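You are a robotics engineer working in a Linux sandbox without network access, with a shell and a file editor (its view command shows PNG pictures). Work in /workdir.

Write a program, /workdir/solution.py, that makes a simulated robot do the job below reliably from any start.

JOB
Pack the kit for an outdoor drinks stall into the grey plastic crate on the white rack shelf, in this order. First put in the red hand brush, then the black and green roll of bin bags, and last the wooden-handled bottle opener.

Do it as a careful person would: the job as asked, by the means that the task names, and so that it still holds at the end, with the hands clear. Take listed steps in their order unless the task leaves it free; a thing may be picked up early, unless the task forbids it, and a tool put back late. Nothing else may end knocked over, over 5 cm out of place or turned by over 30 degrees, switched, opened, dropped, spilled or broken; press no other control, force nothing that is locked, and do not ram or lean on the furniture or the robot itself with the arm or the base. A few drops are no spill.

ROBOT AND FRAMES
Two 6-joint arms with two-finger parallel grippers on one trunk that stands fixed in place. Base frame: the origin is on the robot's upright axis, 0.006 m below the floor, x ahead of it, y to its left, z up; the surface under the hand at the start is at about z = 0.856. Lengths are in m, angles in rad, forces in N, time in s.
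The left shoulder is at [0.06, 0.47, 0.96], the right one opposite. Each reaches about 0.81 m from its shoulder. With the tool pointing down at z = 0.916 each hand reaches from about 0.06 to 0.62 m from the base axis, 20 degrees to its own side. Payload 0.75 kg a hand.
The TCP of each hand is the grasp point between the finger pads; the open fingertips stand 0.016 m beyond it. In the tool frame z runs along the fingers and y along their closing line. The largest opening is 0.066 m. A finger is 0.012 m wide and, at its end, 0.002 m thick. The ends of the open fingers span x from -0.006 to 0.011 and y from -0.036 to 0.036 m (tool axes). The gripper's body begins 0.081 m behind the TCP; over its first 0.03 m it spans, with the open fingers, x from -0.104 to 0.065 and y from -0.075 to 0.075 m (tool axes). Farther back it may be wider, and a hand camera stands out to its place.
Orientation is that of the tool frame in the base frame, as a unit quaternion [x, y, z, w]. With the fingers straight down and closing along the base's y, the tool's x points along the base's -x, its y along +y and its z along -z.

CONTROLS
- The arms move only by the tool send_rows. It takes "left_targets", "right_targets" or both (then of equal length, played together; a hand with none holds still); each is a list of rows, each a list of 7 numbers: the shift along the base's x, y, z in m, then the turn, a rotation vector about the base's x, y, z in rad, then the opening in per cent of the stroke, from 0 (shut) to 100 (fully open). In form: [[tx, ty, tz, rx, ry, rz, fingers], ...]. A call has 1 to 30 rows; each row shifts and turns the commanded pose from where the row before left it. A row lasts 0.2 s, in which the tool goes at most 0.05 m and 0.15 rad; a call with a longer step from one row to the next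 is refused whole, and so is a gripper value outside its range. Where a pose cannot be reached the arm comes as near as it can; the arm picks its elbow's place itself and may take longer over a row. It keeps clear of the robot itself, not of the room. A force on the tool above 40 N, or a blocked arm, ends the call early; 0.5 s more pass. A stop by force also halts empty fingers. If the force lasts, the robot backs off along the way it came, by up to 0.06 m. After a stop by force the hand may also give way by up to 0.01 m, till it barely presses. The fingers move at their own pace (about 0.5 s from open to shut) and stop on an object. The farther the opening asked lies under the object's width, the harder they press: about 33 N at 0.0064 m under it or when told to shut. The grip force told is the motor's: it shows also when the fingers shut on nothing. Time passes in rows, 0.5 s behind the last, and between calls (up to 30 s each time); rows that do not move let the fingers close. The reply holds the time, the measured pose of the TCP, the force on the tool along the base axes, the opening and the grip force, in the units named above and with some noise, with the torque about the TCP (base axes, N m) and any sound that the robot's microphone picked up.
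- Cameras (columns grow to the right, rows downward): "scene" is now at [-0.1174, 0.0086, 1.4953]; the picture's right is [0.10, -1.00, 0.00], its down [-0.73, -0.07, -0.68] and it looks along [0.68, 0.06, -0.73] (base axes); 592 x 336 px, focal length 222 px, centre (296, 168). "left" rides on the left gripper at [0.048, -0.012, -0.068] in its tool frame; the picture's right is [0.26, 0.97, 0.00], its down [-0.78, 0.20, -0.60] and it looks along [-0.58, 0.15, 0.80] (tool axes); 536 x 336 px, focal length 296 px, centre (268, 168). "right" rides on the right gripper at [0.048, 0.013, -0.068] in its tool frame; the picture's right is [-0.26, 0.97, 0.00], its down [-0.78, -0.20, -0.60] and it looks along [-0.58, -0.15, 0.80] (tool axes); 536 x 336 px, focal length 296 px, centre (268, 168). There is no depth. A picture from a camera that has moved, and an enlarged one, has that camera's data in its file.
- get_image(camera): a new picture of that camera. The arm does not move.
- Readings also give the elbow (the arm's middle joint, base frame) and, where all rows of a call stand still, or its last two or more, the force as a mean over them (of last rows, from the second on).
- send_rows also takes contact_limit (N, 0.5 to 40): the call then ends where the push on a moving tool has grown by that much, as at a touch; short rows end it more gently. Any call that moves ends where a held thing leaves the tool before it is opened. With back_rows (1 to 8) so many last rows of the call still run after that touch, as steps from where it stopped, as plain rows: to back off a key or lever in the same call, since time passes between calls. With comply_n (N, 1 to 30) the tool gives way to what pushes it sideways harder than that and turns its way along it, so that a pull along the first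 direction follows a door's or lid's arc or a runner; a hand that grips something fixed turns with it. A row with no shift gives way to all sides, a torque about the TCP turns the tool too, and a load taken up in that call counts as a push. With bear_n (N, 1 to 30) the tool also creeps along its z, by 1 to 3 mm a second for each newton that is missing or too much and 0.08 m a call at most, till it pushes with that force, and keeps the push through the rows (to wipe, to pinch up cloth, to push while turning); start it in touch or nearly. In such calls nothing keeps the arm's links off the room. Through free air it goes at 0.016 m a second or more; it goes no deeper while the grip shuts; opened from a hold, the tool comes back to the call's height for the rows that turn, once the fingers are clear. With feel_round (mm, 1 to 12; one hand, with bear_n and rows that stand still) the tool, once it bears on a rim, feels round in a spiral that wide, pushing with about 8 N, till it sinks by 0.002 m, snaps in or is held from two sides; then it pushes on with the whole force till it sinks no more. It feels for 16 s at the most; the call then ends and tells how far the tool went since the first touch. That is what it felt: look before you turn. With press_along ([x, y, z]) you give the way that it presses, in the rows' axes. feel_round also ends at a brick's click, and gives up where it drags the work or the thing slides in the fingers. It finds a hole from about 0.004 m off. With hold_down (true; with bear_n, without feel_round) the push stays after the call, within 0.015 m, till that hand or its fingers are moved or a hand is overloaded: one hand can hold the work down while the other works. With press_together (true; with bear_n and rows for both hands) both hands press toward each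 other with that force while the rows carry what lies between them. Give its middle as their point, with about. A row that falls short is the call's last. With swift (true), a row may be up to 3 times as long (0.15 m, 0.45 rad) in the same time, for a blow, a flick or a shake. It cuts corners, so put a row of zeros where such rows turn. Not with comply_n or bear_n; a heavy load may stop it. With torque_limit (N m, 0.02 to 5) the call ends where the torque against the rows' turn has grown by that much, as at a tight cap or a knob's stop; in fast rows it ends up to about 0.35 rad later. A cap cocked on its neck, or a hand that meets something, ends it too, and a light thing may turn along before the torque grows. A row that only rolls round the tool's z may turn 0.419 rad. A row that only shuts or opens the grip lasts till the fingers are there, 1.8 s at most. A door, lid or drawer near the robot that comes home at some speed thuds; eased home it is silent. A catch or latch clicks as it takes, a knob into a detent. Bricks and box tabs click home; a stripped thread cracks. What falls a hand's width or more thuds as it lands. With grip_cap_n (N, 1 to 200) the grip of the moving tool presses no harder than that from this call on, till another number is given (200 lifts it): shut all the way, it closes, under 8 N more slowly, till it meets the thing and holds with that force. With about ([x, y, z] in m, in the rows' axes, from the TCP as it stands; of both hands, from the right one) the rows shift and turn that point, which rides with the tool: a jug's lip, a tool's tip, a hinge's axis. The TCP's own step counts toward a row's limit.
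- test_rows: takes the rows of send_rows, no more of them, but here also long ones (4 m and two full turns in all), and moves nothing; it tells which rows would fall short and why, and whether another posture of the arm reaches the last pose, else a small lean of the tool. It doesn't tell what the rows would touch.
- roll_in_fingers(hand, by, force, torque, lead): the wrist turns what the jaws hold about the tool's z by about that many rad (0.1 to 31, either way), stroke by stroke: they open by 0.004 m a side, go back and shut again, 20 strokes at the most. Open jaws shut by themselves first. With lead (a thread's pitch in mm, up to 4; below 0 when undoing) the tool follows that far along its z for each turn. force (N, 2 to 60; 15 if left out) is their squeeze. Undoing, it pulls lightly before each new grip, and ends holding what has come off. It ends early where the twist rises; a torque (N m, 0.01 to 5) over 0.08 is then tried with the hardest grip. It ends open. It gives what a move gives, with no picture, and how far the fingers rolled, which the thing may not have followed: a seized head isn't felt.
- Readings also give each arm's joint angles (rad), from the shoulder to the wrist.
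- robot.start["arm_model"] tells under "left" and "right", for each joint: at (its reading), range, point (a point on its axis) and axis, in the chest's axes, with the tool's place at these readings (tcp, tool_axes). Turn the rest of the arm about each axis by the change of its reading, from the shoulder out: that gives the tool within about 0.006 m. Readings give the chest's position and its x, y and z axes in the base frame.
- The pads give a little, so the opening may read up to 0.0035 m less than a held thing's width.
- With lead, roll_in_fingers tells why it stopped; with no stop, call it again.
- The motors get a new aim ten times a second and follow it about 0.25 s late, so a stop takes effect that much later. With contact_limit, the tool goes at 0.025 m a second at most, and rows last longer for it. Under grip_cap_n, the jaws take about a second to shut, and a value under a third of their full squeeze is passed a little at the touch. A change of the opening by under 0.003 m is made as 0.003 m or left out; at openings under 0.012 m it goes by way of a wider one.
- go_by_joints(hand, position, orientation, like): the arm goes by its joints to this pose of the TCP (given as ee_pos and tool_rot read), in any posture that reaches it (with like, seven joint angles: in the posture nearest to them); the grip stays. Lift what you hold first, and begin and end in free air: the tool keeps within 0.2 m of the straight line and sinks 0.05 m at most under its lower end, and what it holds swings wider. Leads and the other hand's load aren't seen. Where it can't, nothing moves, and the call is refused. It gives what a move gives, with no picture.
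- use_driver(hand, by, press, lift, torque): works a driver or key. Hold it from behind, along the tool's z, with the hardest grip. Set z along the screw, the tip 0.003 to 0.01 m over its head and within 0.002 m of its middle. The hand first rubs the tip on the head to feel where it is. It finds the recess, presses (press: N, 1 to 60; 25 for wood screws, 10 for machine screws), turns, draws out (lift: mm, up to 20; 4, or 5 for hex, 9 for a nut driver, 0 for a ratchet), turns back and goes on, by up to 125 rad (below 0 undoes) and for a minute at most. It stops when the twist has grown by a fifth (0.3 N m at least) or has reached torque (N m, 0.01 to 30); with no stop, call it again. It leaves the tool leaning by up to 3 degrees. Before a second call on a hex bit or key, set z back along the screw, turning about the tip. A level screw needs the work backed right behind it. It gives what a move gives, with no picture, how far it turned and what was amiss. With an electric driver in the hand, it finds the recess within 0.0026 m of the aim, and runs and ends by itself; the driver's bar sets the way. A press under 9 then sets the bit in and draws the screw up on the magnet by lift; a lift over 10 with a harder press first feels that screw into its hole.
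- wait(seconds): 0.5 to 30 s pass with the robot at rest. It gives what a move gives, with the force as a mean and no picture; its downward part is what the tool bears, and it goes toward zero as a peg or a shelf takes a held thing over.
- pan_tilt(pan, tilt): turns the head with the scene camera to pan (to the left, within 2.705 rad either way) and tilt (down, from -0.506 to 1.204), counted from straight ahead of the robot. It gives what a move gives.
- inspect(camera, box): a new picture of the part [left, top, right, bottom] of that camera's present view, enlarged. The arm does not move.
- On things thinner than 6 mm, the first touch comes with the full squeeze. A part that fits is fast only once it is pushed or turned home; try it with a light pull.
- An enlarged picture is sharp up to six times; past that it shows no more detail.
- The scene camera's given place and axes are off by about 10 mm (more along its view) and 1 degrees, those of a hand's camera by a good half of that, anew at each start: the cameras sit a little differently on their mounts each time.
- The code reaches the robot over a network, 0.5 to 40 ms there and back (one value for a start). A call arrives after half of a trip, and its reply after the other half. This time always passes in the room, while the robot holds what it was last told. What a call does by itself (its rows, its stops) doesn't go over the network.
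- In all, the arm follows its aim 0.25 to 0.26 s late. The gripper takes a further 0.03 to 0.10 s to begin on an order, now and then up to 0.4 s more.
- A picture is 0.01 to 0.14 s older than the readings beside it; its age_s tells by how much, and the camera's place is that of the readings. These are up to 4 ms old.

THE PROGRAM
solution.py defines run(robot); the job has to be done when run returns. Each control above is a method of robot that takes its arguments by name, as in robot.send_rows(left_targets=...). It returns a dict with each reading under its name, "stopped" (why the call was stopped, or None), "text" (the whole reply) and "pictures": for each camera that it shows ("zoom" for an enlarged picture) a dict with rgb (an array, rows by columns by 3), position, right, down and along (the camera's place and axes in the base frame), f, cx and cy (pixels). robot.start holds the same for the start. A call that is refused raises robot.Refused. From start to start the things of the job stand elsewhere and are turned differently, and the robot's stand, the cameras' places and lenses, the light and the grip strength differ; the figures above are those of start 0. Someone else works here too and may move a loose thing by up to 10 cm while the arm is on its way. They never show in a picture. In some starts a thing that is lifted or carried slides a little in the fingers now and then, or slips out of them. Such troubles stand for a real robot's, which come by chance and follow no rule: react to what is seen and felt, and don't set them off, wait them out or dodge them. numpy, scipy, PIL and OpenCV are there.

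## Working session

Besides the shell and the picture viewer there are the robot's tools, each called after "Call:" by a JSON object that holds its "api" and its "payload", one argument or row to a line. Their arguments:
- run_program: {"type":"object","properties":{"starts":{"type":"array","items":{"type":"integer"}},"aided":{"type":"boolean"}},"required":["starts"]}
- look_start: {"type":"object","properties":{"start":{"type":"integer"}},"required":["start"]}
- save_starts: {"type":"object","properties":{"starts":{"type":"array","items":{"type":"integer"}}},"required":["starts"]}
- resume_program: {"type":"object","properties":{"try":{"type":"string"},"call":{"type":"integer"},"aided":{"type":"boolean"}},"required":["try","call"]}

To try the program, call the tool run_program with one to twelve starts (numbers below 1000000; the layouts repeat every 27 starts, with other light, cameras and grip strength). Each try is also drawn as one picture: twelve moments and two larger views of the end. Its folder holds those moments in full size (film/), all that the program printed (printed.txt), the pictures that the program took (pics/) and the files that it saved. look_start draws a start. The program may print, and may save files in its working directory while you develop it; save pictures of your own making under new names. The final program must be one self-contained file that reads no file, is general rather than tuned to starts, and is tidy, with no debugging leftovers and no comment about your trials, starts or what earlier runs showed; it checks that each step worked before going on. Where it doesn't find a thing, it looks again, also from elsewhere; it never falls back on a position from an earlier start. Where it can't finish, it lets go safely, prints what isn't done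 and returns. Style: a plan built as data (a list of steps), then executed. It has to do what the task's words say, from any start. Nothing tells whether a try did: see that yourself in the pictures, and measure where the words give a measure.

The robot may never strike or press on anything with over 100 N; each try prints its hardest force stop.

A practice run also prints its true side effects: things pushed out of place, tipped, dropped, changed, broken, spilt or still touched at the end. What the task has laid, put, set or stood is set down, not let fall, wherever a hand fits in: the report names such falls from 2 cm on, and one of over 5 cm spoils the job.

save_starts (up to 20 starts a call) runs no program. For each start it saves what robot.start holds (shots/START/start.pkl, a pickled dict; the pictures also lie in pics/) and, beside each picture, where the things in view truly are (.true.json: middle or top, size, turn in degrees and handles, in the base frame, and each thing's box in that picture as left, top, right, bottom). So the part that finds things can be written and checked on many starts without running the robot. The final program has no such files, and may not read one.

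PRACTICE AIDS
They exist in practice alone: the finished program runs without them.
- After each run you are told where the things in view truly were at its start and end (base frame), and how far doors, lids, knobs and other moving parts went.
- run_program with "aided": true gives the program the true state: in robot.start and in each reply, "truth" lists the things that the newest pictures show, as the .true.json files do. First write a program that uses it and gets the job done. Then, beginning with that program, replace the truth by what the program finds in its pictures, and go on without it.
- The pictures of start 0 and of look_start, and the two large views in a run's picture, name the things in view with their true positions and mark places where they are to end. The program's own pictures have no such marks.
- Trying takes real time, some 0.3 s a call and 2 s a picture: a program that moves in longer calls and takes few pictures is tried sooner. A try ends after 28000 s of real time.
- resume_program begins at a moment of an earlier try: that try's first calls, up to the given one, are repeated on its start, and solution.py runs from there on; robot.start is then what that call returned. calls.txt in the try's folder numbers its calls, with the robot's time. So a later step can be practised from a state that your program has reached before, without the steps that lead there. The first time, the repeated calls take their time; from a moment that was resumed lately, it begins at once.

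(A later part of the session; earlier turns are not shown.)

```bash
cd /workdir && cat parts/65_eyes.py parts/70_job.py
```

```text
# ---------------------------------------------------------------- looking

HEAD_POSES = ((0.0, 0.8), (-0.5, 0.7), (0.5, 0.7))
WORK_AREA = np.array([[0.17, 0.42, 0.9], [0.2, -0.58, 0.85], [0.9, 0.4, 1.05]])
WIDE_AREA = np.array([[0.08, 0.55, 0.9], [0.1, -0.75, 0.85], [1.0, 0.55, 1.05], [1.0, -0.75, 1.05]])
SURE_CONTRAST = 0.55


def crate_hull(pose, margin):
    """Points that fill the crate's outer shape."""
    half = CRATE_OUTER + margin
    return placed(grid(*np.linspace([*-half, 0], [*half, CRATE_HEIGHT + margin], 9).T), pose)


class Eyes:
    """Keeps the room up to date with what the cameras show."""

    def __init__(self, body):
        self.body = body
        self.room = None

    def overviews(self):
        """Views of the shelf: of the work area first, then wider ones from other head poses."""
        for head, area in [(HEAD_POSES[0], WORK_AREA)] + [(head, WIDE_AREA) for head in HEAD_POSES]:
            self.body.turn_head(*head)
            yield self.body.look_at(area)

    def survey(self):
        """Find the crate, the shelf's edge and the post, and calibrate the head camera on the crate."""
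        for view in self.overviews():
            try:
                crate, mount = self.measure_crate(view)
                edge = find_edge(view.mounted(mount), crate)
                post = find_post(view.mounted(mount), crate[2], edge)
            except Trouble as trouble:
                print(f"Looking again: {trouble}")
                continue
            self.body.mount["scene"] = mount
            self.room = Room(crate, pillars=[(post, 0.06, 2.0)], edge=edge)
            return self.room
        raise Trouble("the crate and its shelf were not found")

    def measure_crate(self, view):
        _, crate = search_crate(view, np.array([0.6, 0.08, 0.85]), 0.24, np.arange(0, np.pi, 0.06))
        sight = crate[:3] + CRATE_HEIGHT / 2 * Z - view.position
        pan, tilt, views = np.arctan2(sight[1], sight[0]), np.arctan2(-sight[2], norm(sight[:2])), []
        for head in ((pan + 0.55, tilt), (pan, tilt - 0.28), (pan - 0.55, tilt), (0, tilt + 0.28), HEAD_POSES[0]):
            self.body.turn_head(*head)
            views.append(self.body.look_at(crate_hull(crate, 0.018)))
        crate, mount = fit_crate(views, crate)
        if np.mean([crate_support(view.mounted(mount), crate) for view in views]) < 0.5:
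            raise Trouble("the crate is not to be seen clearly")
        return crate, mount

    def crate_moved(self):
        """Look at the crate and follow it if it stands elsewhere now."""
        crate = self.room.crate
        self.body.turn_head(*HEAD_POSES[0])
        view = self.body.look_at(crate_hull(crate, 0.06))
        here = crate_support(view, crate)
        if here > 0.5:
            return False
        _, rough = search_crate(view, crate[:3], 0.12, crate[3] + span(0.42, 0.06))
        rough[:3] = view.on_plane(view.project(rough[:3] + 0.1 * Z), crate[2] + 0.1) - 0.1 * Z
        support, pose = max((settle_crate(view, guess) for guess in (crate, rough)), key=lambda item: item[0])
        if support < max(0.25, here + 0.08) or norm((pose - crate) * [1, 1, 0, 0.2]) < 0.004:
            return False
        self.room.move_crate(pose)
        return True

    def on_shelf(self, point):
        room = self.room
        beside_post = (point[:2] - room.pillars[0][0]) @ [room.edge[1], -room.edge[0]]
        return -0.06 < room.behind_edge(point) < 0.7 and beside_post > 0 and not room.in_crate(point)

    def candidates(self, clues, kind):
        """What may be the thing on the shelf, the likeliest first."""
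        shelf, last, found = self.room.shelf, self.room.things.get(kind.name), []
        for point, yaw in clues.bars(kind, shelf, np.array([0.5, -0.1]), 0.6, 10):
            thing = self.on_shelf(point) and clues.thing_at(last.kind if last else kind, shelf, point, yaw)
            if thing and clues.marked_share(thing) > 0.02 and clues.contrast(thing) > 0.3:
                strayed = ramp(norm(thing.pose[:2] - last.pose[:2]), 0.12, 0.3) if last else 0
                found.append((clues.contrast(thing) - 0.2 * strayed, thing))
        return [thing for _, thing in sorted(found, key=lambda item: -item[0])]

    def clues(self, view, distance, hand=None):
        fingers = list(finger_shapes(hand, *self.body.arms[hand].pose)) if hand else []
        return Clues(view, distance, [crate_hull(self.room.crate, 0.004)] + fingers)

    def examined(self, guess):
        """The thing as an enlarged picture shows it; None if the guess was something else."""
        kind = guess.kind
        view = self.body.look_at(placed(grid(*[(-0.5, 0.5)] * 2, (0, 0.5)) * (np.array(kind.size) + 0.11), guess.pose))
        clues = self.clues(view, norm(guess.pose[:3] - view.position))
        thing = clues.thing_at(kind, self.room.shelf, guess.middle, guess.pose[3])
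        return thing if clues.contrast(thing) > SURE_CONTRAST and clues.marked_share(thing) > 0.02 else None

    def locate(self, kinds):
        """Find the things on the shelf with the head camera; the first of them, or None if it isn't there."""
        kind, things = kinds[0], self.room.things
        self.crate_moved()
        for view in self.overviews():
            clues, found = self.clues(view, 0.85), {}
            for sought in kinds:
                for guess in self.candidates(clues, sought)[:3]:
                    last = things.get(sought.name)
                    unmoved = sought is not kind and last and norm(guess.pose[:2] - last.pose[:2]) < 0.015
                    thing = last if unmoved else self.examined(guess)
                    if thing:
                        found[sought.name] = thing
                        break
            things.update(found)
            if kind.name in found:
                return found[kind.name]
        return None

    def glimpse(self, hand, kind):
        """Look for a thing with a hand's camera, on the shelf and in the crate."""
        view = self.body.hand_view(hand)
        clues = self.clues(view, 0.4, hand)
        found = [thing for thing in self.candidates(clues, kind) if clues.contrast(thing) > SURE_CONTRAST
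                 and view.shows(view.project(thing.pose[:3]), 30)]
        thing = found[0] if found else self.sighted_in_crate(clues, kind)
        if thing:
            self.room.things[kind.name] = thing
        return thing

    def sighted_in_crate(self, clues, kind):
        """The thing roughly as it lies in the crate; None if too little of its colour shows there."""
        view, room, kind = clues.view, self.room, packed_kind(kind)
        floor = room.shelf + CRATE_FLOOR
        points = view.on_plane(np.argwhere(clues.maps[kind.looks.mark] > 0.7)[:, ::-1], floor + 0.6 * kind.size[2])
        points = points[(np.abs(local(points, room.crate)[:, :2]) < CRATE_INNER).all(1)]
        if np.sum(((points - view.position) @ view.axes[:, 2] / view.f) ** 2) < kind.looks.least_mark:
            return None
        direction = np.linalg.eigh(np.cov(points[:, :2].T))[1][:, -1]
        return Thing(kind, np.array([*points[:, :2].mean(0), floor, np.arctan2(direction[1], direction[0])]))

    def confirm(self, hand, kind):
        """Whether the hand that has let go of a thing sees it lie in the crate."""
        return self.sighted_in_crate(Clues(self.body.hand_view(hand), 0.2), kind) is not None

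    def close_up(self, hand, thing):
        """A thing as it lies against the hand's fingers; None if it isn't there or lies otherwise."""
        view = self.body.hand_view(hand)
        clues = self.clues(view, norm(thing.middle - view.position), hand)
        across, head = about(Z, thing.pose[3]) @ Y, self.body.first_view.position
        guesses = [replace(in_line(kind, head, thing.middle + shift * across, *thing.pose[2:]), scale=thing.scale)
                   for kind in WAYS_OF_LYING[thing.kind.name] for shift in span(0.024, 0.012)]
        seen = max((clues.fitted(guess, (0.008, 0.02, 0.003, 0.08, 0)) for guess in guesses),
                   key=lambda fit: clues.score(fit) + 3 * (fit.kind is thing.kind))
        seen.pose[2] = thing.pose[2]
        if clues.contrast(seen) < 0.4:
            return None
        if seen.kind is not thing.kind:
            self.room.things[thing.kind.name] = seen
        return seen if seen.kind is thing.kind and norm((seen.pose - thing.pose) * [1, 1, 0, 0.1]) < 0.04 else None

    def side_error(self, hand, thing):
        """How far a thing just under the fingers lies to the side of its pose; None if it is gone."""
        view = self.body.hand_view(hand)
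        clues = self.clues(view, norm(thing.middle - view.position), hand)
        seen, across = clues.fitted(thing, (0.004, 0.01, 0.003, 0.05, 0)), about(Z, thing.pose[3]) @ Y
        error = (seen.middle - thing.middle) @ across
        there = clues.contrast(seen) > 0.3 and abs(error) < 0.016 and norm(seen.middle - thing.middle) < 0.035
        return error * across if there else None


# ---------------------------------------------------------------- the job

ORDER = (BRUSH, ROLL, OPENER)
ATTEMPTS = 14
MAX_SLIDES = 4


class Job:
    """The steps of the job; each one checks its result and raises Trouble if it failed."""

    def __init__(self, robot):
        self.body = Body(robot)
        self.arms = self.body.arms
        self.eyes = Eyes(self.body)
        self.room = self.planner = None
        self.held = None
        self.relays = self.slides = 0
        self.slid = np.zeros(3)

    def clear_view(self):
        for hand, arm in self.arms.items():
            arm.go(PARK[hand], DOWN)

    def survey(self):
        self.room = self.eyes.survey()
        self.planner = Planner(self.room)

    def way(self, arm, end, spheres, ignore=None):
        poses = route(self.room, arm.hand, arm.pose, end, spheres, ignore)[1]
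        if poses is None:
            raise Trouble(f"the {arm.hand} hand has no way to its goal")
        return poses

    def travel(self, arm, end):
        arm.follow(*self.way(arm, end, hand_spheres(arm.opening)))

    def park(self):
        for hand, arm in self.arms.items():
            for tries_left in (2, 1, 0):
                try:
                    if norm(arm.pose[0] - PARK[hand]) > 0.04:
                        self.travel(arm, (PARK[hand], DOWN))
                except Trouble:
                    if not tries_left:
                        raise
                    position, rotation = arm.pose
                    arm.go(position - 0.03 * rotation[:, 2], rotation, 0.3)

    def find(self, kinds):
        """The first of the things, sought with the head camera and then with the hands' cameras."""
        room, last = self.room, self.room.things.get(kinds[0].name)
        thing = self.eyes.locate(kinds)
        places = [room.crate[:3], room.crate[:3] - 0.3 * Y, room.crate[:3] - 0.25 * X + 0.1 * Y]
        for place in ([last.pose[:3]] if last else []) + places:
            if thing is None:
                hand = min(SHOULDER, key=lambda side: norm(SHOULDER[side] - place))
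                self.arms[hand].opening = STROKE
                self.travel(self.arms[hand], lookout_pose(room, hand, place))
                thing = self.eyes.glimpse(hand, kinds[0])
                self.park()
        if thing is None:
            raise Trouble(f"the {kinds[0].name} is nowhere to be seen")
        return thing

    def slide_crate(self, shift):
        """Take the crate by its rim and slide it over the shelf."""
        cost, hand, position, rotation = rim_grip(self.room, shift)
        if not np.isfinite(cost):
            raise Trouble("the crate's rim is out of reach")
        arm, up = self.arms[hand], lift_direction(rotation)
        arm.opening = RIM_OPENING
        self.travel(arm, (position + 0.06 * up, rotation))
        if self.eyes.crate_moved():
            return
        for height in (0.03, 0.0):
            arm.go(position + height * up, rotation, 0.4)
        arm.set_fingers(0.02)
        before = self.room.crate
        try:
            for _ in range(2):
                arm.go(position + shift, rotation, 0.15)
        finally:
            self.release(arm, RIM_OPENING)
            self.park()
            self.eyes.crate_moved()
            self.slid += (self.room.crate - before)[:3]

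    def aim(self, arm, thing, pick):
        """Bring the open fingers over a thing, and correct the pick by what the hand's camera sees."""
        arm.opening = STROKE
        self.travel(arm, look_pose(self.room, arm.hand, pick))
        seen = self.eyes.close_up(arm.hand, thing)
        if seen:
            twist = about(Z, seen.pose[3] - thing.pose[3])
            pick = replace(pick, position=seen.pose[:3] + twist @ (pick.position - thing.pose[:3]),
                           rotation=twist @ pick.rotation)
            arm.go(*raised(pick), 0.4)
            error = self.eyes.side_error(arm.hand, seen)
            if error is not None:
                return replace(pick, position=pick.position + error)
        raise Trouble(f"the {thing.kind.name} does not lie as it was seen")

    def check_grip(self, arm, kind):
        if not 0.55 * kind.grip_width < arm.reading("width") < kind.grip_width + 0.012:
            raise Slipped(f"the {kind.name} is not in the fingers")

    def take(self, arm, thing, pick):
        kind, pick = thing.kind, self.aim(arm, thing, pick)
        arm.opening = opening(kind, True)
        arm.go(*raised(pick, HOVER - 0.005), 0.4)
        if pick.position[2] - pick.pose[2] < TIP + 0.009:
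            if not arm.touch(pick.position, pick.rotation, 0.016, 0.025):
                raise Trouble(f"the fingers found no shelf beside the {kind.name}")
        else:
            for height in (0.02, 0.0):
                arm.go(*raised(pick, height), 0.4)
        arm.set_fingers(0)
        self.check_grip(arm, kind)
        self.held = (arm, kind, pick)
        arm.go(*raised(pick), 0.25)
        self.check_grip(arm, kind)

    def put(self, arm, kind, drop):
        """Carry the held thing to a drop, set it down by touch and let go of it."""
        into_crate = self.room.in_crate(drop.pose)
        positions, rotations = self.way(arm, raised(drop), loaded_spheres(kind, drop.grip), kind.name)
        top = np.flatnonzero(positions[:, 2] > positions[:, 2].max() - 1e-4)[-1]
        arm.follow(positions[:top + 1], rotations[:top + 1], 0.7)
        if into_crate and self.eyes.crate_moved():
            drops = self.planner.drops(arm.hand, kind, [drop.grip])
            drops = drops[drops.cost < 25]
            if not len(drops):
                raise Trouble("the crate was moved out of reach")
            return self.put(arm, kind, drops[drops.cost.argmin()])
        onward = min(top + 2, len(positions) - 1)
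        arm.follow(positions[onward:], rotations[onward:], 0.5)
        self.check_grip(arm, kind)
        if not arm.touch(drop.position, drop.rotation, 0.022, 0.035):
            raise Trouble(f"nothing bears the {kind.name} where it was to be set down")
        laying = into_crate and kind.laid
        self.held = None
        self.room.things[kind.name] = Thing(packed_kind(kind, drop.lean) if laying else kind, drop.pose)
        self.release(arm, opening(kind, False), 3)

    @staticmethod
    def release(arm, width, stages=1):
        arm.set_fingers(width, stages)
        position, rotation = arm.pose
        arm.go(position + 0.06 * lift_direction(rotation), rotation, 0.3)

    def free_hands(self):
        """Put back what is still held, open the fingers and park the arms."""
        if self.held:
            arm, kind, pick = self.held
            try:
                self.check_grip(arm, kind)
                self.put(arm, kind, pick)
            except Slipped:
                pass
            except Trouble:
                arm.touch(*arm.pose, 0.0, arm.pose[0][2] - self.room.shelf)
            finally:
                self.held = None
        for arm in self.arms.values():
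            if arm.opening == 0:
                self.release(arm, min(STROKE, arm.reading("width") + 0.02))
        self.park()

    def advance(self, thing, kinds):
        """Make the next move towards packing a thing; whether it is seen in the crate after it."""
        moves = self.planner.moves(kinds, 15 * self.relays)
        shift = helpful_shift(self.room, kinds, least_cost(moves), 15 * self.relays) if self.slides < MAX_SLIDES else None
        if shift is not None:
            self.slides += 1
            self.slide_crate(shift)
            return False
        hand, pick, drop = self.planner.best_move(thing.kind.name, moves)
        self.take(self.arms[hand], thing, pick)
        self.put(self.arms[hand], thing.kind, drop)
        if self.room.in_crate(self.room.things[thing.kind.name].pose):
            return self.eyes.confirm(hand, thing.kind)
        self.relays += 1
        return False

    def pack(self, kind):
        kinds, self.relays = ORDER[ORDER.index(kind):], 0
        for _ in range(ATTEMPTS):
            thing = self.find(kinds)
            try:
                packed = self.room.in_crate(thing.pose) or self.advance(thing, kinds)
            except Trouble as trouble:
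                print(f"Looking again: {trouble}")
                packed = False
            self.free_hands()
            if packed:
                return
        raise Trouble(f"the {kind.name} is still outside the crate")

    def return_crate(self):
        for _ in range(3):
            if norm(self.slid) > 0.02:
                self.slide_crate(-self.slid)
        if norm(self.slid) > 0.035:
            raise Trouble("the crate is not back in its place")


PLAN = [("move the arms out of the view", Job.clear_view),
        ("find the crate", Job.survey),
        *[(f"put the {kind.name} into the crate", Job.pack, kind) for kind in ORDER],
        ("leave the crate in its place", Job.return_crate),
        ("clear the hands", Job.free_hands)]


def run(robot):
    job = Job(robot)
    for number, (_, action, *arguments) in enumerate(PLAN):
        try:
            action(job, *arguments)
        except Trouble as trouble:
            print(f"Stopped: {trouble}. Not done: " + "; ".join(step[0] for step in PLAN[number:-1]))
            try:
                if job.room:
                    job.free_hands()
                    job.return_crate()
            except Trouble as further:
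                print(f"Could not tidy up: {further}")
            return
    print("The brush, the bin bags and the opener are in the crate.")
```

```bash
cd /workdir && cat parts/40_arm.py parts/50_plan.py
```

```text
# ---------------------------------------------------------------- the arms' reach and shape

SHOULDER = {"left": np.array([0.06, 0.47, 0.96]), "right": np.array([0.06, -0.47, 0.96])}
OTHER = {"left": "right", "right": "left"}
PARK = {"left": np.array([0.22, 0.39, 1.15]), "right": np.array([0.22, -0.48, 1.15])}
DOWN = np.diag([-1.0, 1.0, -1.0])
UPPER_ARM, FOREARM, WRIST_TO_TCP = 0.306, 0.3, 0.2
MAX_STRETCH, MAX_BEND, MAX_ROLL = 0.582, 2.13, 2.9
STROKE, TIP = 0.066, 0.016
HAND_CAMERA, HAND_SIGHT = np.array([0.048, 0, -0.068]), np.array([-0.48, 0, 0.877])


def posture(hand, position, rotation):
    """Elbow and wrist, the arm's stretch, and the bend and roll of the wrist joints."""
    wrist = position - WRIST_TO_TCP * rotation[..., 2]
    line = wrist - SHOULDER[hand]
    stretch, hinge = norm(line), unit(np.cross(Z, line))
    cosine = np.clip((UPPER_ARM ** 2 + stretch ** 2 - FOREARM ** 2) / (2 * UPPER_ARM * stretch), -1, 1)
    elbow = SHOULDER[hand] + UPPER_ARM * (cosine[..., None] * unit(line) + np.sqrt(
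        1 - cosine ** 2)[..., None] * np.cross(unit(line), hinge))
    forearm = unit(wrist - elbow)
    bend = np.arccos(np.clip((forearm * rotation[..., 2]).sum(-1), -1, 1))
    axis = np.cross(forearm, rotation[..., 2])
    roll = np.arctan2((axis * rotation[..., 0]).sum(-1), (axis * rotation[..., 1]).sum(-1))
    return elbow, wrist, stretch, bend, roll


def within_reach(hand, position, rotation, max_roll=MAX_ROLL):
    _, _, stretch, bend, roll = posture(hand, position, rotation)
    return ((stretch <= MAX_STRETCH) & (stretch > 0.2) & (bend <= MAX_BEND) & (bend > 0.25)
            & (np.abs(roll) <= max_roll))


def eased(hand, positions, rotations):
    """The rotations, leaned away from the shoulder just as far as the arm needs."""
    def fine(at, frames):
        _, _, stretch, bend, _ = posture(hand, at, frames)
        return (stretch <= MAX_STRETCH) & (bend <= MAX_BEND)

    strained, result = ~fine(positions, rotations), rotations.copy()
    if strained.any():
        positions, rotations = positions[strained], rotations[strained]
        axis = unit(np.cross(rotations[:, :, 2], positions - SHOULDER[hand]))
        lean = np.full(len(positions), 1.28)
        for step in 0.64 / 2 ** np.arange(7):
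            lean -= step * fine(positions, about(axis, lean - step) @ rotations)
        result[strained] = about(axis, lean) @ rotations
    return result


def chain(start, end, count):
    return np.linspace(start, end, count)


def hand_spheres(width):
    """The gripper at an opening, as rows of x, y, z and radius in the tool frame."""
    parts = [chain([0, 0, -0.11, 0.032], [0, 0, -0.21, 0.036], 5),
             chain([-0.04, 0, -0.12, 0.02], [-0.085, 0, -0.108, 0.032], 3),
             [[0.05, 0, -0.073, 0.021]]]
    for side in (-1, 1):
        inner = side * width / 2
        parts.append(chain([side * 0.014, -0.064, -0.086, 0.016], [side * 0.014, 0.064, -0.086, 0.016], 7))
        for x in (-1, 1):
            parts.append(chain([x * 0.004, inner + side * 0.001, 0.013, 0.003],
                               [x * 0.018, inner + side * 0.014, -0.052, 0.014], 5))
    return np.concatenate(parts)


def thing_spheres(kind):
    length, width, height = kind.size
    radius = min(width, height) / 2
    ys = sorted({radius - width / 2, width / 2 - radius})
    zs = [radius] if height < 2.5 * radius else [radius, height - radius]
    points = grid(chain(radius * 0.8 - length / 2, length / 2 - radius * 0.8, int(length / 0.022)), ys, zs)
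    return np.column_stack([points, np.full(len(points), radius)])


def moved(spheres, positions, rotations):
    """Centres of spheres that ride on frames at the given poses."""
    return positions[..., None, :] + spheres[..., :3] @ np.swapaxes(rotations, -1, -2)


def arm_spheres(hand, positions, rotations, spheres):
    """Centres and radii of the tool's spheres and of the forearm."""
    elbow, wrist = posture(hand, positions, rotations)[:2]
    share = np.array([0.12, 0.24, 0.38, 0.55, 0.75, 1.0])[:, None]
    forearm = wrist[..., None, :] + share * (elbow - wrist)[..., None, :]
    return (np.concatenate([moved(spheres, positions, rotations), forearm], -2),
            np.concatenate([spheres[:, 3], 0.034 + 0.02 * share[:, 0] ** 2]))


def box_distance(x, y, half, rounding=0.0):
    dx, dy = np.abs(x) - half[0] + rounding, np.abs(y) - half[1] + rounding
    return joined(dx, dy) - rounding


def joined(a, b):
    """Signed distance to a solid from the distances along two square directions."""
    return np.sqrt(np.maximum(a, 0) ** 2 + np.maximum(b, 0) ** 2) + np.minimum(np.maximum(a, b), 0)


def thing_distance(points, thing):
    x, y, z = np.moveaxis(local(points, thing.pose), -1, 0)
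    length, width, height = thing.kind.size
    rounding = 0.3 * min(width, height)
    return joined(box_distance(x, y, (length / 2, width / 2)) + rounding, z - height + rounding) - rounding


class Room:
    """What is known of the shelf and of everything on it."""

    def __init__(self, crate, things=(), pillars=(), edge=None):
        self.crate = crate
        self.things = dict(things)
        self.pillars = list(pillars)
        self.edge = edge

    @property
    def shelf(self):
        return self.crate[2]

    def in_crate(self, point):
        return bool((np.abs(local(point[:3], self.crate)[:2]) < CRATE_INNER).all())

    def move_crate(self, pose):
        """Take a new pose for the crate and what lies in it; how far it has moved."""
        pose = np.array([*pose[:2], self.shelf, self.crate[3] + wrap(pose[3] - self.crate[3], np.pi)])
        for thing in self.things.values():
            if self.in_crate(thing.pose):
                thing.pose = np.array([*placed(local(thing.pose[None, :3], self.crate), pose)[0],
                                       thing.pose[3] + pose[3] - self.crate[3]])
        shift, self.crate = pose[:3] - self.crate[:3], pose
        return shift

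    def behind_edge(self, points):
        return points[..., :2] @ self.edge[:2] - self.edge[2]

    def gap(self, centres, radii, ignore=None):
        """The least distance of each set of spheres from the crate and the things."""
        x, y, z = np.moveaxis(local(centres, self.crate), -1, 0)
        ring = np.maximum(box_distance(x, y, CRATE_OUTER, 0.015), -box_distance(x, y, CRATE_INNER, 0.05))
        distance = joined(ring, z - CRATE_HEIGHT)
        for name, thing in self.things.items():
            if name != ignore:
                distance = np.minimum(distance, thing_distance(centres, thing))
        for middle, radius, height in self.pillars:
            distance = np.minimum(distance, joined(norm(centres[..., :2] - middle) - radius, z - height))
        return (distance - radii).min(-1)


# ---------------------------------------------------------------- choosing grips, spots and ways

HOVER = 0.045
RELAY_COST = 2.5
SLIDE_COST = 7
HOPELESS = 80.0
SPOTS = 1000
DROP_LEANS = span(0.6, 0.15)
LAYING_LEANS = np.array([-0.85, -0.75, -0.65, -0.55, 0.55, 0.65, 0.75, 0.85])


def tightness(gap):
    """The cost of passing something this closely."""
    return np.exp(np.minimum((0.02 - gap) / 0.006, 12))


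@functools.cache
def grips_for(kind):
    """Each grip as the tool's position and rotation in the thing's frame, its cost and its family.

    The grips of one family differ only in how the fingers lean.
    """
    leans = span(kind.max_lean, 0.15)
    index, pitch, flip, lean = grid(range(len(kind.grip_points)), span(kind.max_pitch, 0.175), (0, np.pi), leans).T
    points = np.array(kind.grip_points)[index.astype(int)]
    cost = 15 * norm(points - points[0]) + (pitch / 0.8) ** 2 + (lean / 0.3) ** 2 + 2 * (pitch / kind.max_pitch) ** 8
    return points, about(X, lean) @ about(Y, pitch) @ about(Z, flip) @ DOWN, cost, np.arange(len(lean)) // len(leans)


def lift_direction(rotation):
    """The most upward direction in the plane between the fingers."""
    return unit(Z - rotation[..., 2:, 1] * rotation[..., 1])


def opening(kind, picking):
    return min(STROKE, kind.grip_width + (0.03 if picking or kind.laid else 0.014))


def held_spheres(kind, grip):
    """A held thing's spheres in the tool frame."""
    points, rotations = grips_for(kind)[:2]
    body = thing_spheres(kind)
    centres = (body[:, :3] - points[:, None]) @ rotations
    return np.dstack([centres, np.broadcast_to(body[:, 3], centres.shape[:2])])[grip]


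def loaded_spheres(kind, grip):
    return np.concatenate([hand_spheres(kind.grip_width), held_spheres(kind, grip)])


@dataclass
class Options:
    """Ways for one hand to take or leave a thing that rests at pose, one per row."""
    pose: np.ndarray
    spot: np.ndarray
    grip: np.ndarray
    lean: np.ndarray
    position: np.ndarray
    rotation: np.ndarray
    cost: np.ndarray

    def __getitem__(self, rows):
        return Options(*(column[rows] for column in vars(self).values()))

    def __len__(self):
        return len(self.cost)

    @classmethod
    def merged(cls, parts):
        return cls(*(np.concatenate(columns) for columns in zip(*(vars(part).values() for part in parts))))

    def plus(self, cost):
        return replace(self, cost=self.cost + cost)

    def best_per(self, key):
        order = np.argsort(self.cost)
        order = order[np.isfinite(self.cost[order])]
        return self[order[np.sort(np.unique(key[order], return_index=True)[1])]]

    def least(self, key, count):
        table = np.full(count, np.inf)
        np.minimum.at(table, key, self.cost)
        return table


def options_at(room, hand, kind, poses, grips, picking=False, leans=(0.0,), laying=False):
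    """All reachable ways to pick a thing up from, or set it down at, the given poses.

    It may be set down leaning; it is laid on its side by leaning it on its foot's edge past its balance.
    """
    points, rotations, grip_cost, _ = grips_for(kind)
    spot, grip, lean = grid(range(len(poses)), grips, leans).T
    spot, grip = spot.astype(int), grip.astype(int)
    frame = about(Z, poses[spot, 3])
    leaned = frame @ about(X, lean)
    _, width, height = kind.size
    if laying:
        pivot, rest = (np.sign(lean)[:, None] * Y * size / 2 for size in (width, height))
        cost = 5 * (LAYING_LEANS[-1] - np.abs(lean))
    else:
        pivot = rest = np.broadcast_to(Z * height / 2, (len(lean), 3))
        cost = (lean / 0.4) ** 2
    position = poses[spot, :3] + (frame @ rest[..., None] + leaned @ (points[grip] - pivot)[..., None])[..., 0]
    found = Options(poses[spot], spot, grip, lean, position, leaned @ rotations[grip], cost + grip_cost[grip])
    found = found[within_reach(hand, found.position, found.rotation, MAX_ROLL - 0.2)]
    found = found.plus((np.maximum(posture(hand, found.position, found.rotation)[2] - 0.55, 0) / 0.03) ** 2)
    centres, radii = arm_spheres(hand, found.position, found.rotation, hand_spheres(opening(kind, picking)))
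    above = centres[..., 2] - radii - found.pose[:, 2:3]
    lift = np.maximum(0, -above.min(-1))[:, None]
    found.position += lift * Z
    found = found.plus(tightness(room.gap(centres + lift[:, None] * Z, radii, kind.name))
                       + tightness((above + lift)[:, radii > 0.015].min(-1) + 0.005) + 60 * lift[:, 0])
    return found[found.cost < 60]


def with_way_in(room, hand, kind, found):
    """The options with the cost of lowering the thing past the crate's rim added."""
    spheres, held = hand_spheres(opening(kind, False)), held_spheres(kind, found.grip)
    gap = room.gap(moved(held, found.position, found.rotation), held[..., 3], kind.name)
    for rise in (0.0, 0.05, 0.1, 0.15):
        position = found.position + HOVER * lift_direction(found.rotation) + rise * Z
        rotation = eased(hand, position, found.rotation)
        gap = np.minimum(gap, room.gap(*arm_spheres(hand, position, rotation, spheres), kind.name))
        gap = np.minimum(gap, room.gap(moved(held, position, rotation), held[..., 3], kind.name))
    tilt = np.arccos(np.clip((rotation[..., 2] * found.rotation[..., 2]).sum(-1), -1, 1))
    return found.plus(tightness(gap) + (tilt / 0.7) ** 2)


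@functools.cache
def crate_spots(hand, kind, crate):
    """Poses on the crate's floor at which a thing fits between the walls, densest on the hand's side."""
    spots = grid(span(0.16, 0.01), span(0.11, 0.01), [CRATE_FLOOR], np.radians(np.arange(0, 360, 15)))
    cosine, sine = np.abs(np.cos(spots[:, 3])), np.abs(np.sin(spots[:, 3]))
    length, width, _ = kind.size
    extent = np.column_stack([length * cosine + width * sine, length * sine + width * cosine]) / 2
    spots = spots[(np.abs(spots[:, :2]) + np.maximum(extent, 0.03) < CRATE_INNER - 0.014).all(1)]
    spots = np.column_stack([placed(spots[:, :3], crate), spots[:, 3] + crate[3]])
    distance = norm(spots[:, :2] - SHOULDER[hand][:2])
    order = np.argsort(np.maximum(distance, 0.58) + 0.2 * np.random.default_rng(0).random(len(spots)))
    return spots[order[distance[order] < 0.63 + length / 2][:SPOTS]]


def relay_spots(room, kind):
    """Free poses on the shelf between the two arms, and the cost of each."""
    spots = grid(np.arange(0.2, 0.52, 0.02), span(0.18, 0.03), [room.shelf], np.radians(np.arange(0, 360, 22.5)))
    spots = spots[np.all([norm(spots[:, :2] - shoulder[:2]) < 0.72 for shoulder in SHOULDER.values()], 0)]
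    body = thing_spheres(kind)
    centres, depth = placed(body[:, :3], spots), room.behind_edge(spots)
    gap = np.min([room.gap(centres, body[:, 3], kind.name) - 0.005, depth - 0.027,
                  room.behind_edge(centres).min(1) + 0.015], 0)
    free = (np.abs(local(spots[:, :3], room.crate)[:, :2]) > CRATE_OUTER).any(1) & (gap > 0.008)
    run_out = depth / (np.abs(about(Z, spots[:, 3])[:, :2, 1] @ room.edge[:2]) + 0.01)
    return spots[free], tightness(gap[free]) + 12 * kind.rolls * np.exp(-run_out[free] / 0.04)


def packed_kind(kind, lean=1.0):
    return kind.laid[int(lean < 0)] if kind.laid else kind


class Planner:
    """Chooses where each thing goes and which hand takes it there."""

    def __init__(self, room, cache=None):
        self.room = room
        self.cache = {} if cache is None else cache

    def drops(self, hand, kind, grips):
        """Ways to set a thing down in the crate with the given grips, beside what lies there already."""
        room = self.room
        found = Options.merged([self.drops_in_empty_crate(hand, kind, grip) for grip in np.unique(grips)])
        packed = [thing for name, thing in room.things.items() if name != kind.name and room.in_crate(thing.pose)]
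        return found.plus(self.crowding(self.swept(kind, found), packed)) if packed else found

    def drops_in_empty_crate(self, hand, kind, grip):
        key = (hand, kind, grip, tuple(self.room.crate))
        if key not in self.cache:
            empty = Room(self.room.crate, pillars=self.room.pillars)
            found = options_at(empty, hand, kind, crate_spots(hand, packed_kind(kind), key[-1]), [grip], False,
                               LAYING_LEANS if kind.laid else DROP_LEANS, bool(kind.laid))
            found = found[found.cost < found.least(found.spot, SPOTS)[found.spot] + 2]
            self.cache[key] = with_way_in(empty, hand, kind, found)
        return self.cache[key]

    @staticmethod
    def swept(kind, found):
        """Spheres of the opened hand and of the thing set down; things may lie close."""
        spheres, body = hand_spheres(opening(kind, False)), thing_spheres(packed_kind(kind))
        centres = [moved(spheres, found.position, found.rotation), placed(body[:, :3], found.pose)]
        return np.concatenate(centres, 1), np.concatenate([spheres[:, 3] - 0.006, body[:, 3] - 0.008])

    @staticmethod
    def crowding(swept, things):
        centres, radii = swept
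        return sum(tightness((thing_distance(centres, thing) - radii).min(-1)) for thing in things)

    def ways_to_hold(self, hand, thing):
        """How a hand may come by a thing: its own picks, and the other hand's relays with its picks from there."""
        room, kind, grips = self.room, thing.kind, range(len(grips_for(thing.kind)[0]))
        own, others = (options_at(room, side, kind, thing.pose[None], grips, True) for side in (hand, OTHER[hand]))
        spots, spot_cost = relay_spots(room, kind)
        down = options_at(room, OTHER[hand], kind, spots, others.best_per(grips_for(kind)[3][others.grip]).grip[:8])
        down = down.plus(others.least(others.grip, len(grips))[down.grip] + spot_cost[down.spot] + RELAY_COST)
        down = down.best_per(down.spot)
        down = down[down.cost < own.cost.min(initial=60) + 20]
        return own, others, down, options_at(room, hand, kind, down.pose, grips, True)

    def prospects(self, hand, kind, ways):
        """A hand's drops with its promising grips, and what it costs to come by the grip of each."""
        (own, _, down, up), family = ways, grips_for(kind)[3]
        found = Options.merged([own, up.plus(down.cost[up.spot])])
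        costs, best = found.least(found.grip, len(family)), found.least(family[found.grip], len(family))
        promising = (costs < best[family] + 1) & (costs < costs.min() + 25)
        drops = self.drops(hand, kind, [costs.argmin(), *np.flatnonzero(promising)])
        return drops, costs[drops.grip]

    def outlooks(self, kinds):
        """For each thing after the first, the best way to each spot in the crate once the earlier ones are gone."""
        room, found = self.room, []
        for number, kind in enumerate(kinds):
            things = {name: thing for name, thing in room.things.items() if all(name != k.name for k in kinds[:number])}
            if number and kind.name in things:
                later, thing = Planner(Room(room.crate, things, room.pillars, room.edge), self.cache), things[kind.name]
                prospects = (later.prospects(hand, thing.kind, later.ways_to_hold(hand, thing)) for hand in self.packers())
                best = Options.merged([drops.plus(costs).best_per(drops.spot) for drops, costs in prospects])
                best = best[best.cost < HOPELESS]
                found.append((packed_kind(thing.kind), best, self.swept(thing.kind, best)))
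        return found

    def packers(self):
        """The hands that may reach the crate's floor."""
        gaps = {hand: box_distance(*local(at, self.room.crate)[:2], CRATE_INNER - 0.05) for hand, at in SHOULDER.items()}
        return [hand for hand, gap in gaps.items() if gap <= max(0.6, min(gaps.values()))]

    def cost_of_rest(self, outlooks, newest):
        """The least cost of packing the remaining things once one more lies in the crate."""
        narrowed = []
        for kind, found, (centres, radii) in outlooks:
            found = found.plus(self.crowding((centres, radii), [newest]))
            narrowed.append((kind, found[found.cost < HOPELESS], (centres[found.cost < HOPELESS], radii)))
        if not narrowed:
            return 0.0
        kind, found, _ = narrowed[0]
        least = HOPELESS * len(narrowed)
        for row in np.argsort(found.cost)[:40]:
            if found.cost[row] < least:
                least = min(least, found.cost[row] + self.cost_of_rest(narrowed[1:], Thing(kind, found.pose[row])))
        return least

    def with_rest(self, kind, drops, costs, outlooks):
        """The drops with the cost of packing the later things beside them."""
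        rest = np.full(SPOTS, np.inf)
        for option in drops.plus(costs).best_per(drops.spot)[:150 if outlooks[1:] else 400]:
            rest[option.spot] = self.cost_of_rest(outlooks, Thing(packed_kind(kind), option.pose))
        return drops.plus(rest[drops.spot])

    def moves(self, kinds, relay_penalty):
        """Cost, hand, pick and drop of the moves that take the first thing to the crate or a relay, best first."""
        thing, outlooks, found = self.room.things[kinds[0].name], self.outlooks(kinds), []
        count = len(grips_for(thing.kind)[0])
        for hand in self.packers():
            ways = own, others, down, up = self.ways_to_hold(hand, thing)
            drops = self.with_rest(thing.kind, *self.prospects(hand, thing.kind, ways), outlooks)
            onward = up.plus(drops.least(drops.grip, count)[up.grip]).least(up.spot, len(down))
            for mover, picks, goals in ((hand, own, drops.plus(own.least(own.grip, count)[drops.grip])),
                                        (OTHER[hand], others, down.plus(onward + relay_penalty))):
                found += [(goal.cost, mover, picks[np.argmax(picks.grip == goal.grip)], goal)
                          for goal in goals.best_per(goals.grip)[:6]]
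        return sorted(found, key=lambda move: move[0])

    def best_move(self, name, moves):
        """The hand, the pick and the drop of the move that is best with its way counted in."""
        kind, best = self.room.things[name].kind, (np.inf, None)
        for cost, hand, pick, drop in moves:
            if cost < best[0] - 1.5:
                cost += route(self.room, hand, raised(pick), raised(drop), loaded_spheres(kind, pick.grip), name)[0]
                best = min(best, (cost, (hand, pick, drop)), key=lambda choice: choice[0])
        if best[1] is None:
            raise Trouble(f"neither hand can move the {name} from where it lies")
        return best[1]


def least_cost(moves):
    return moves[0][0] if moves else np.inf


def leg(start, end, laps=0):
    """Poses from one to the next; laps adds whole turns about the vertical."""
    (p0, r0), (p1, r1) = start, end
    change = r1 @ r0.T
    yaw = np.arctan2(change[1, 0] - change[0, 1], change[0, 0] + change[1, 1])
    yaw -= laps * np.copysign(2 * np.pi, yaw)
    tilt = turn_between(r0, about(Z, -yaw) @ r1)
    count = int(max(norm(p1 - p0) / 0.015, (abs(yaw) + norm(tilt)) / 0.08)) + 1
    share = np.arange(1, count + 1) / count
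    return p0 + share[:, None] * (p1 - p0), about(Z, share * yaw) @ turn(share[:, None] * tilt) @ r0


def route(room, hand, start, end, spheres, carried=None):
    """The cost and the poses of the best way up, across and down between two poses."""
    (p0, r0), (p1, r1) = start, end
    lowest = max(p0[2], p1[2])
    heights = [lowest] + [z for z in room.shelf + np.arange(0.12, 0.37, 0.03) if z > lowest + 0.01]
    corner = np.array([p0[0], p1[1], 0]) if p0[0] < p1[0] else np.array([p1[0], p0[1], 0])
    inward = [unit((SHOULDER[hand] - p) * [1, 1, 0]) for p in (p0, p1)]
    best = (np.inf, None)
    for height, laps, back, bulge in itertools.product(heights, (0, 1), (0.0, 0.3, -0.12), (0.0, 0.5)):
        tops = [p + (height - p[2]) * (Z + back * way) for p, way in zip((p0, p1), inward)]
        across, turning = leg((tops[0], r0), (tops[1], r1), laps)
        share = np.arange(1, len(across) + 1)[:, None] / len(across)
        across = across + bulge * np.sin(np.pi * share) * (corner - (p0 + p1) / 2) * [1, 1, 0]
        legs = [leg(start, (tops[0], r0)), (across, turning), leg((tops[1], r1), end)]
        positions, wanted = (np.concatenate(part) for part in zip(*legs))
        rotations = eased(hand, positions, wanted)
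        roll = posture(hand, positions, rotations)[4]
        if not within_reach(hand, positions, rotations, 3.02).all() or np.abs(np.diff(roll)).max() > 1:
            continue
        centres, radii = arm_spheres(hand, positions, rotations, spheres)
        gaps = np.minimum(room.gap(centres, radii, carried), (centres[..., 2] - radii).min(-1) - room.shelf + 0.005)
        from_ends = np.minimum(norm(positions - p0), norm(positions - p1))
        cost = tightness(gaps).max() + tightness(gaps - 0.04 * np.minimum(from_ends, 0.25)).sum() / 8
        cost += norm(np.diff(positions, axis=0)).sum() + 0.3 * norm(turn_between(wanted, rotations)).max()
        if carried:
            cost += 0.3 * np.sum(room.behind_edge(positions) < np.minimum(0.04, from_ends))
        if cost < best[0]:
            best = (cost, (positions, rotations))
    return best


def raised(option, height=HOVER):
    return option.position + height * lift_direction(option.rotation), option.rotation


def viewpoint(room, hand, positions, rotations, target, distance):
    """Of the given poses, the one from which the hand's camera sees a point best."""
    reached = eased(hand, positions, rotations)
    sight = target - positions - reached @ HAND_CAMERA
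    cost = (norm(unit(sight) - reached @ HAND_SIGHT) / 0.15) ** 2 + (np.log(norm(sight) / distance) / 0.2) ** 2
    cost += norm(turn_between(rotations, reached)) + 10 * (1 + unit(sight)[:, 2])
    cost += tightness(room.gap(*arm_spheres(hand, positions, reached, hand_spheres(STROKE))) - 0.01)
    best = np.where(within_reach(hand, positions, reached), cost, np.inf).argmin()
    return positions[best], reached[best]


def look_pose(room, hand, pick):
    """A pose above a pick that has the whole thing in the hand's view."""
    offsets = grid(span(0.12, 0.01), (0.06, 0.075, 0.09, 0.105))
    positions = pick.position + offsets @ [about(Z, pick.pose[3]) @ X, lift_direction(pick.rotation)]
    return viewpoint(room, hand, positions, np.repeat(pick.rotation[None], len(offsets), 0), pick.position, 0.2)


def lookout_pose(room, hand, target):
    """A pose above the crate's rim from which the hand looks down on a point of the shelf."""
    reach, yaw = grid(np.arange(0.2, 0.6, 0.03), span(2.7, 0.3)).T
    positions = SHOULDER[hand] + reach[:, None] * unit((target - SHOULDER[hand]) * [1, 1, 0])
    positions[:, 2] = room.shelf + 0.26
    return viewpoint(room, hand, positions, about(Z, yaw) @ DOWN, target, 0.35)


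RIM_OPENING = 0.05


def rim_grip(room, shift):
    """The cost, the hand and the pose of the best grip on the rim for sliding the crate."""
    way, half = local(room.crate[:3] + shift, room.crate)[:2], (CRATE_INNER + CRATE_OUTER) / 2
    wall = np.argmax(np.abs(way) / half)
    limit = np.where(np.arange(2) == wall, half, half - 0.05)
    point = np.clip(way * half[wall] / abs(way[wall]), -limit, limit)
    side, pitch, lean, flip = grid((-1, 1), span(0.7, 0.175), span(0.3, 0.1), (0, np.pi)).T
    positions = placed(np.column_stack([side[:, None] * point, np.full(len(side), CRATE_HEIGHT - 0.008)]), room.crate)
    rotations = (about(Z, room.crate[3] + (1 - wall) * np.pi / 2) @ about(X, lean) @ about(Y, pitch)
                 @ about(Z, flip) @ DOWN)
    spheres, choices = hand_spheres(RIM_OPENING), []
    for hand in SHOULDER:
        cost = (pitch / 0.5) ** 2 + (lean / 0.15) ** 2
        cost += tightness(room.gap(*arm_spheres(hand, positions, rotations, spheres[spheres[:, 3] > 0.015])))
        for share in (0, 1):
            cost[~within_reach(hand, positions + share * shift + 0.01 * Z, rotations, MAX_ROLL - 0.2)] = np.inf
        choices.append((cost.min(), hand, positions[cost.argmin()], rotations[cost.argmin()]))
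    return min(choices, key=lambda choice: choice[0])


def free_shifts(room):
    """Shifts of the crate that keep it on the shelf and off everything around it."""
    bodies = [(placed(thing_spheres(thing.kind)[:, :3], thing.pose), thing_spheres(thing.kind)[:, 3])
              for thing in room.things.values() if not room.in_crate(thing.pose)]
    bodies += [(np.array([[*middle, room.shelf]]), radius) for middle, radius, _ in room.pillars]

    def clearances(shift):
        bare = Room(room.crate + [*shift, 0])
        depths = room.behind_edge(placed(grid((-1, 1), (-1, 1), [0]) * [*CRATE_OUTER, 0], bare.crate))
        return np.array([bare.gap(*body) for body in bodies] + [depths.min() - 0.03, SHELF_DEPTH - depths.max()])

    needed = np.minimum(clearances(np.zeros(3)) - 0.003, 0.02)
    shifts = [about(Z, angle) @ X * length for length, angle in grid((0.04, 0.08), np.radians(np.arange(0, 360, 45)))]
    return [shift for shift in shifts if (clearances(shift) >= needed).all()]


def helpful_shift(room, kinds, cost, relay_penalty):
    """How to slide the crate if what is left to pack costs too much where it stands; else None."""
    if cost < 12 + 13 * len(kinds):
        return None
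    best = (0.8 * cost, None)
    for shift in free_shifts(room):
        effort = SLIDE_COST + 30 * norm(shift) + rim_grip(room, shift)[0]
        if effort < best[0]:
            after = Room(room.crate, {name: replace(thing) for name, thing in room.things.items()}, room.pillars, room.edge)
            after.move_crate(room.crate + [*shift, 0])
            effort += rim_grip(after, -shift)[0] + least_cost(Planner(after).moves(kinds, relay_penalty))
            best = min(best, (effort, shift), key=lambda choice: choice[0])
    return best[1]
```

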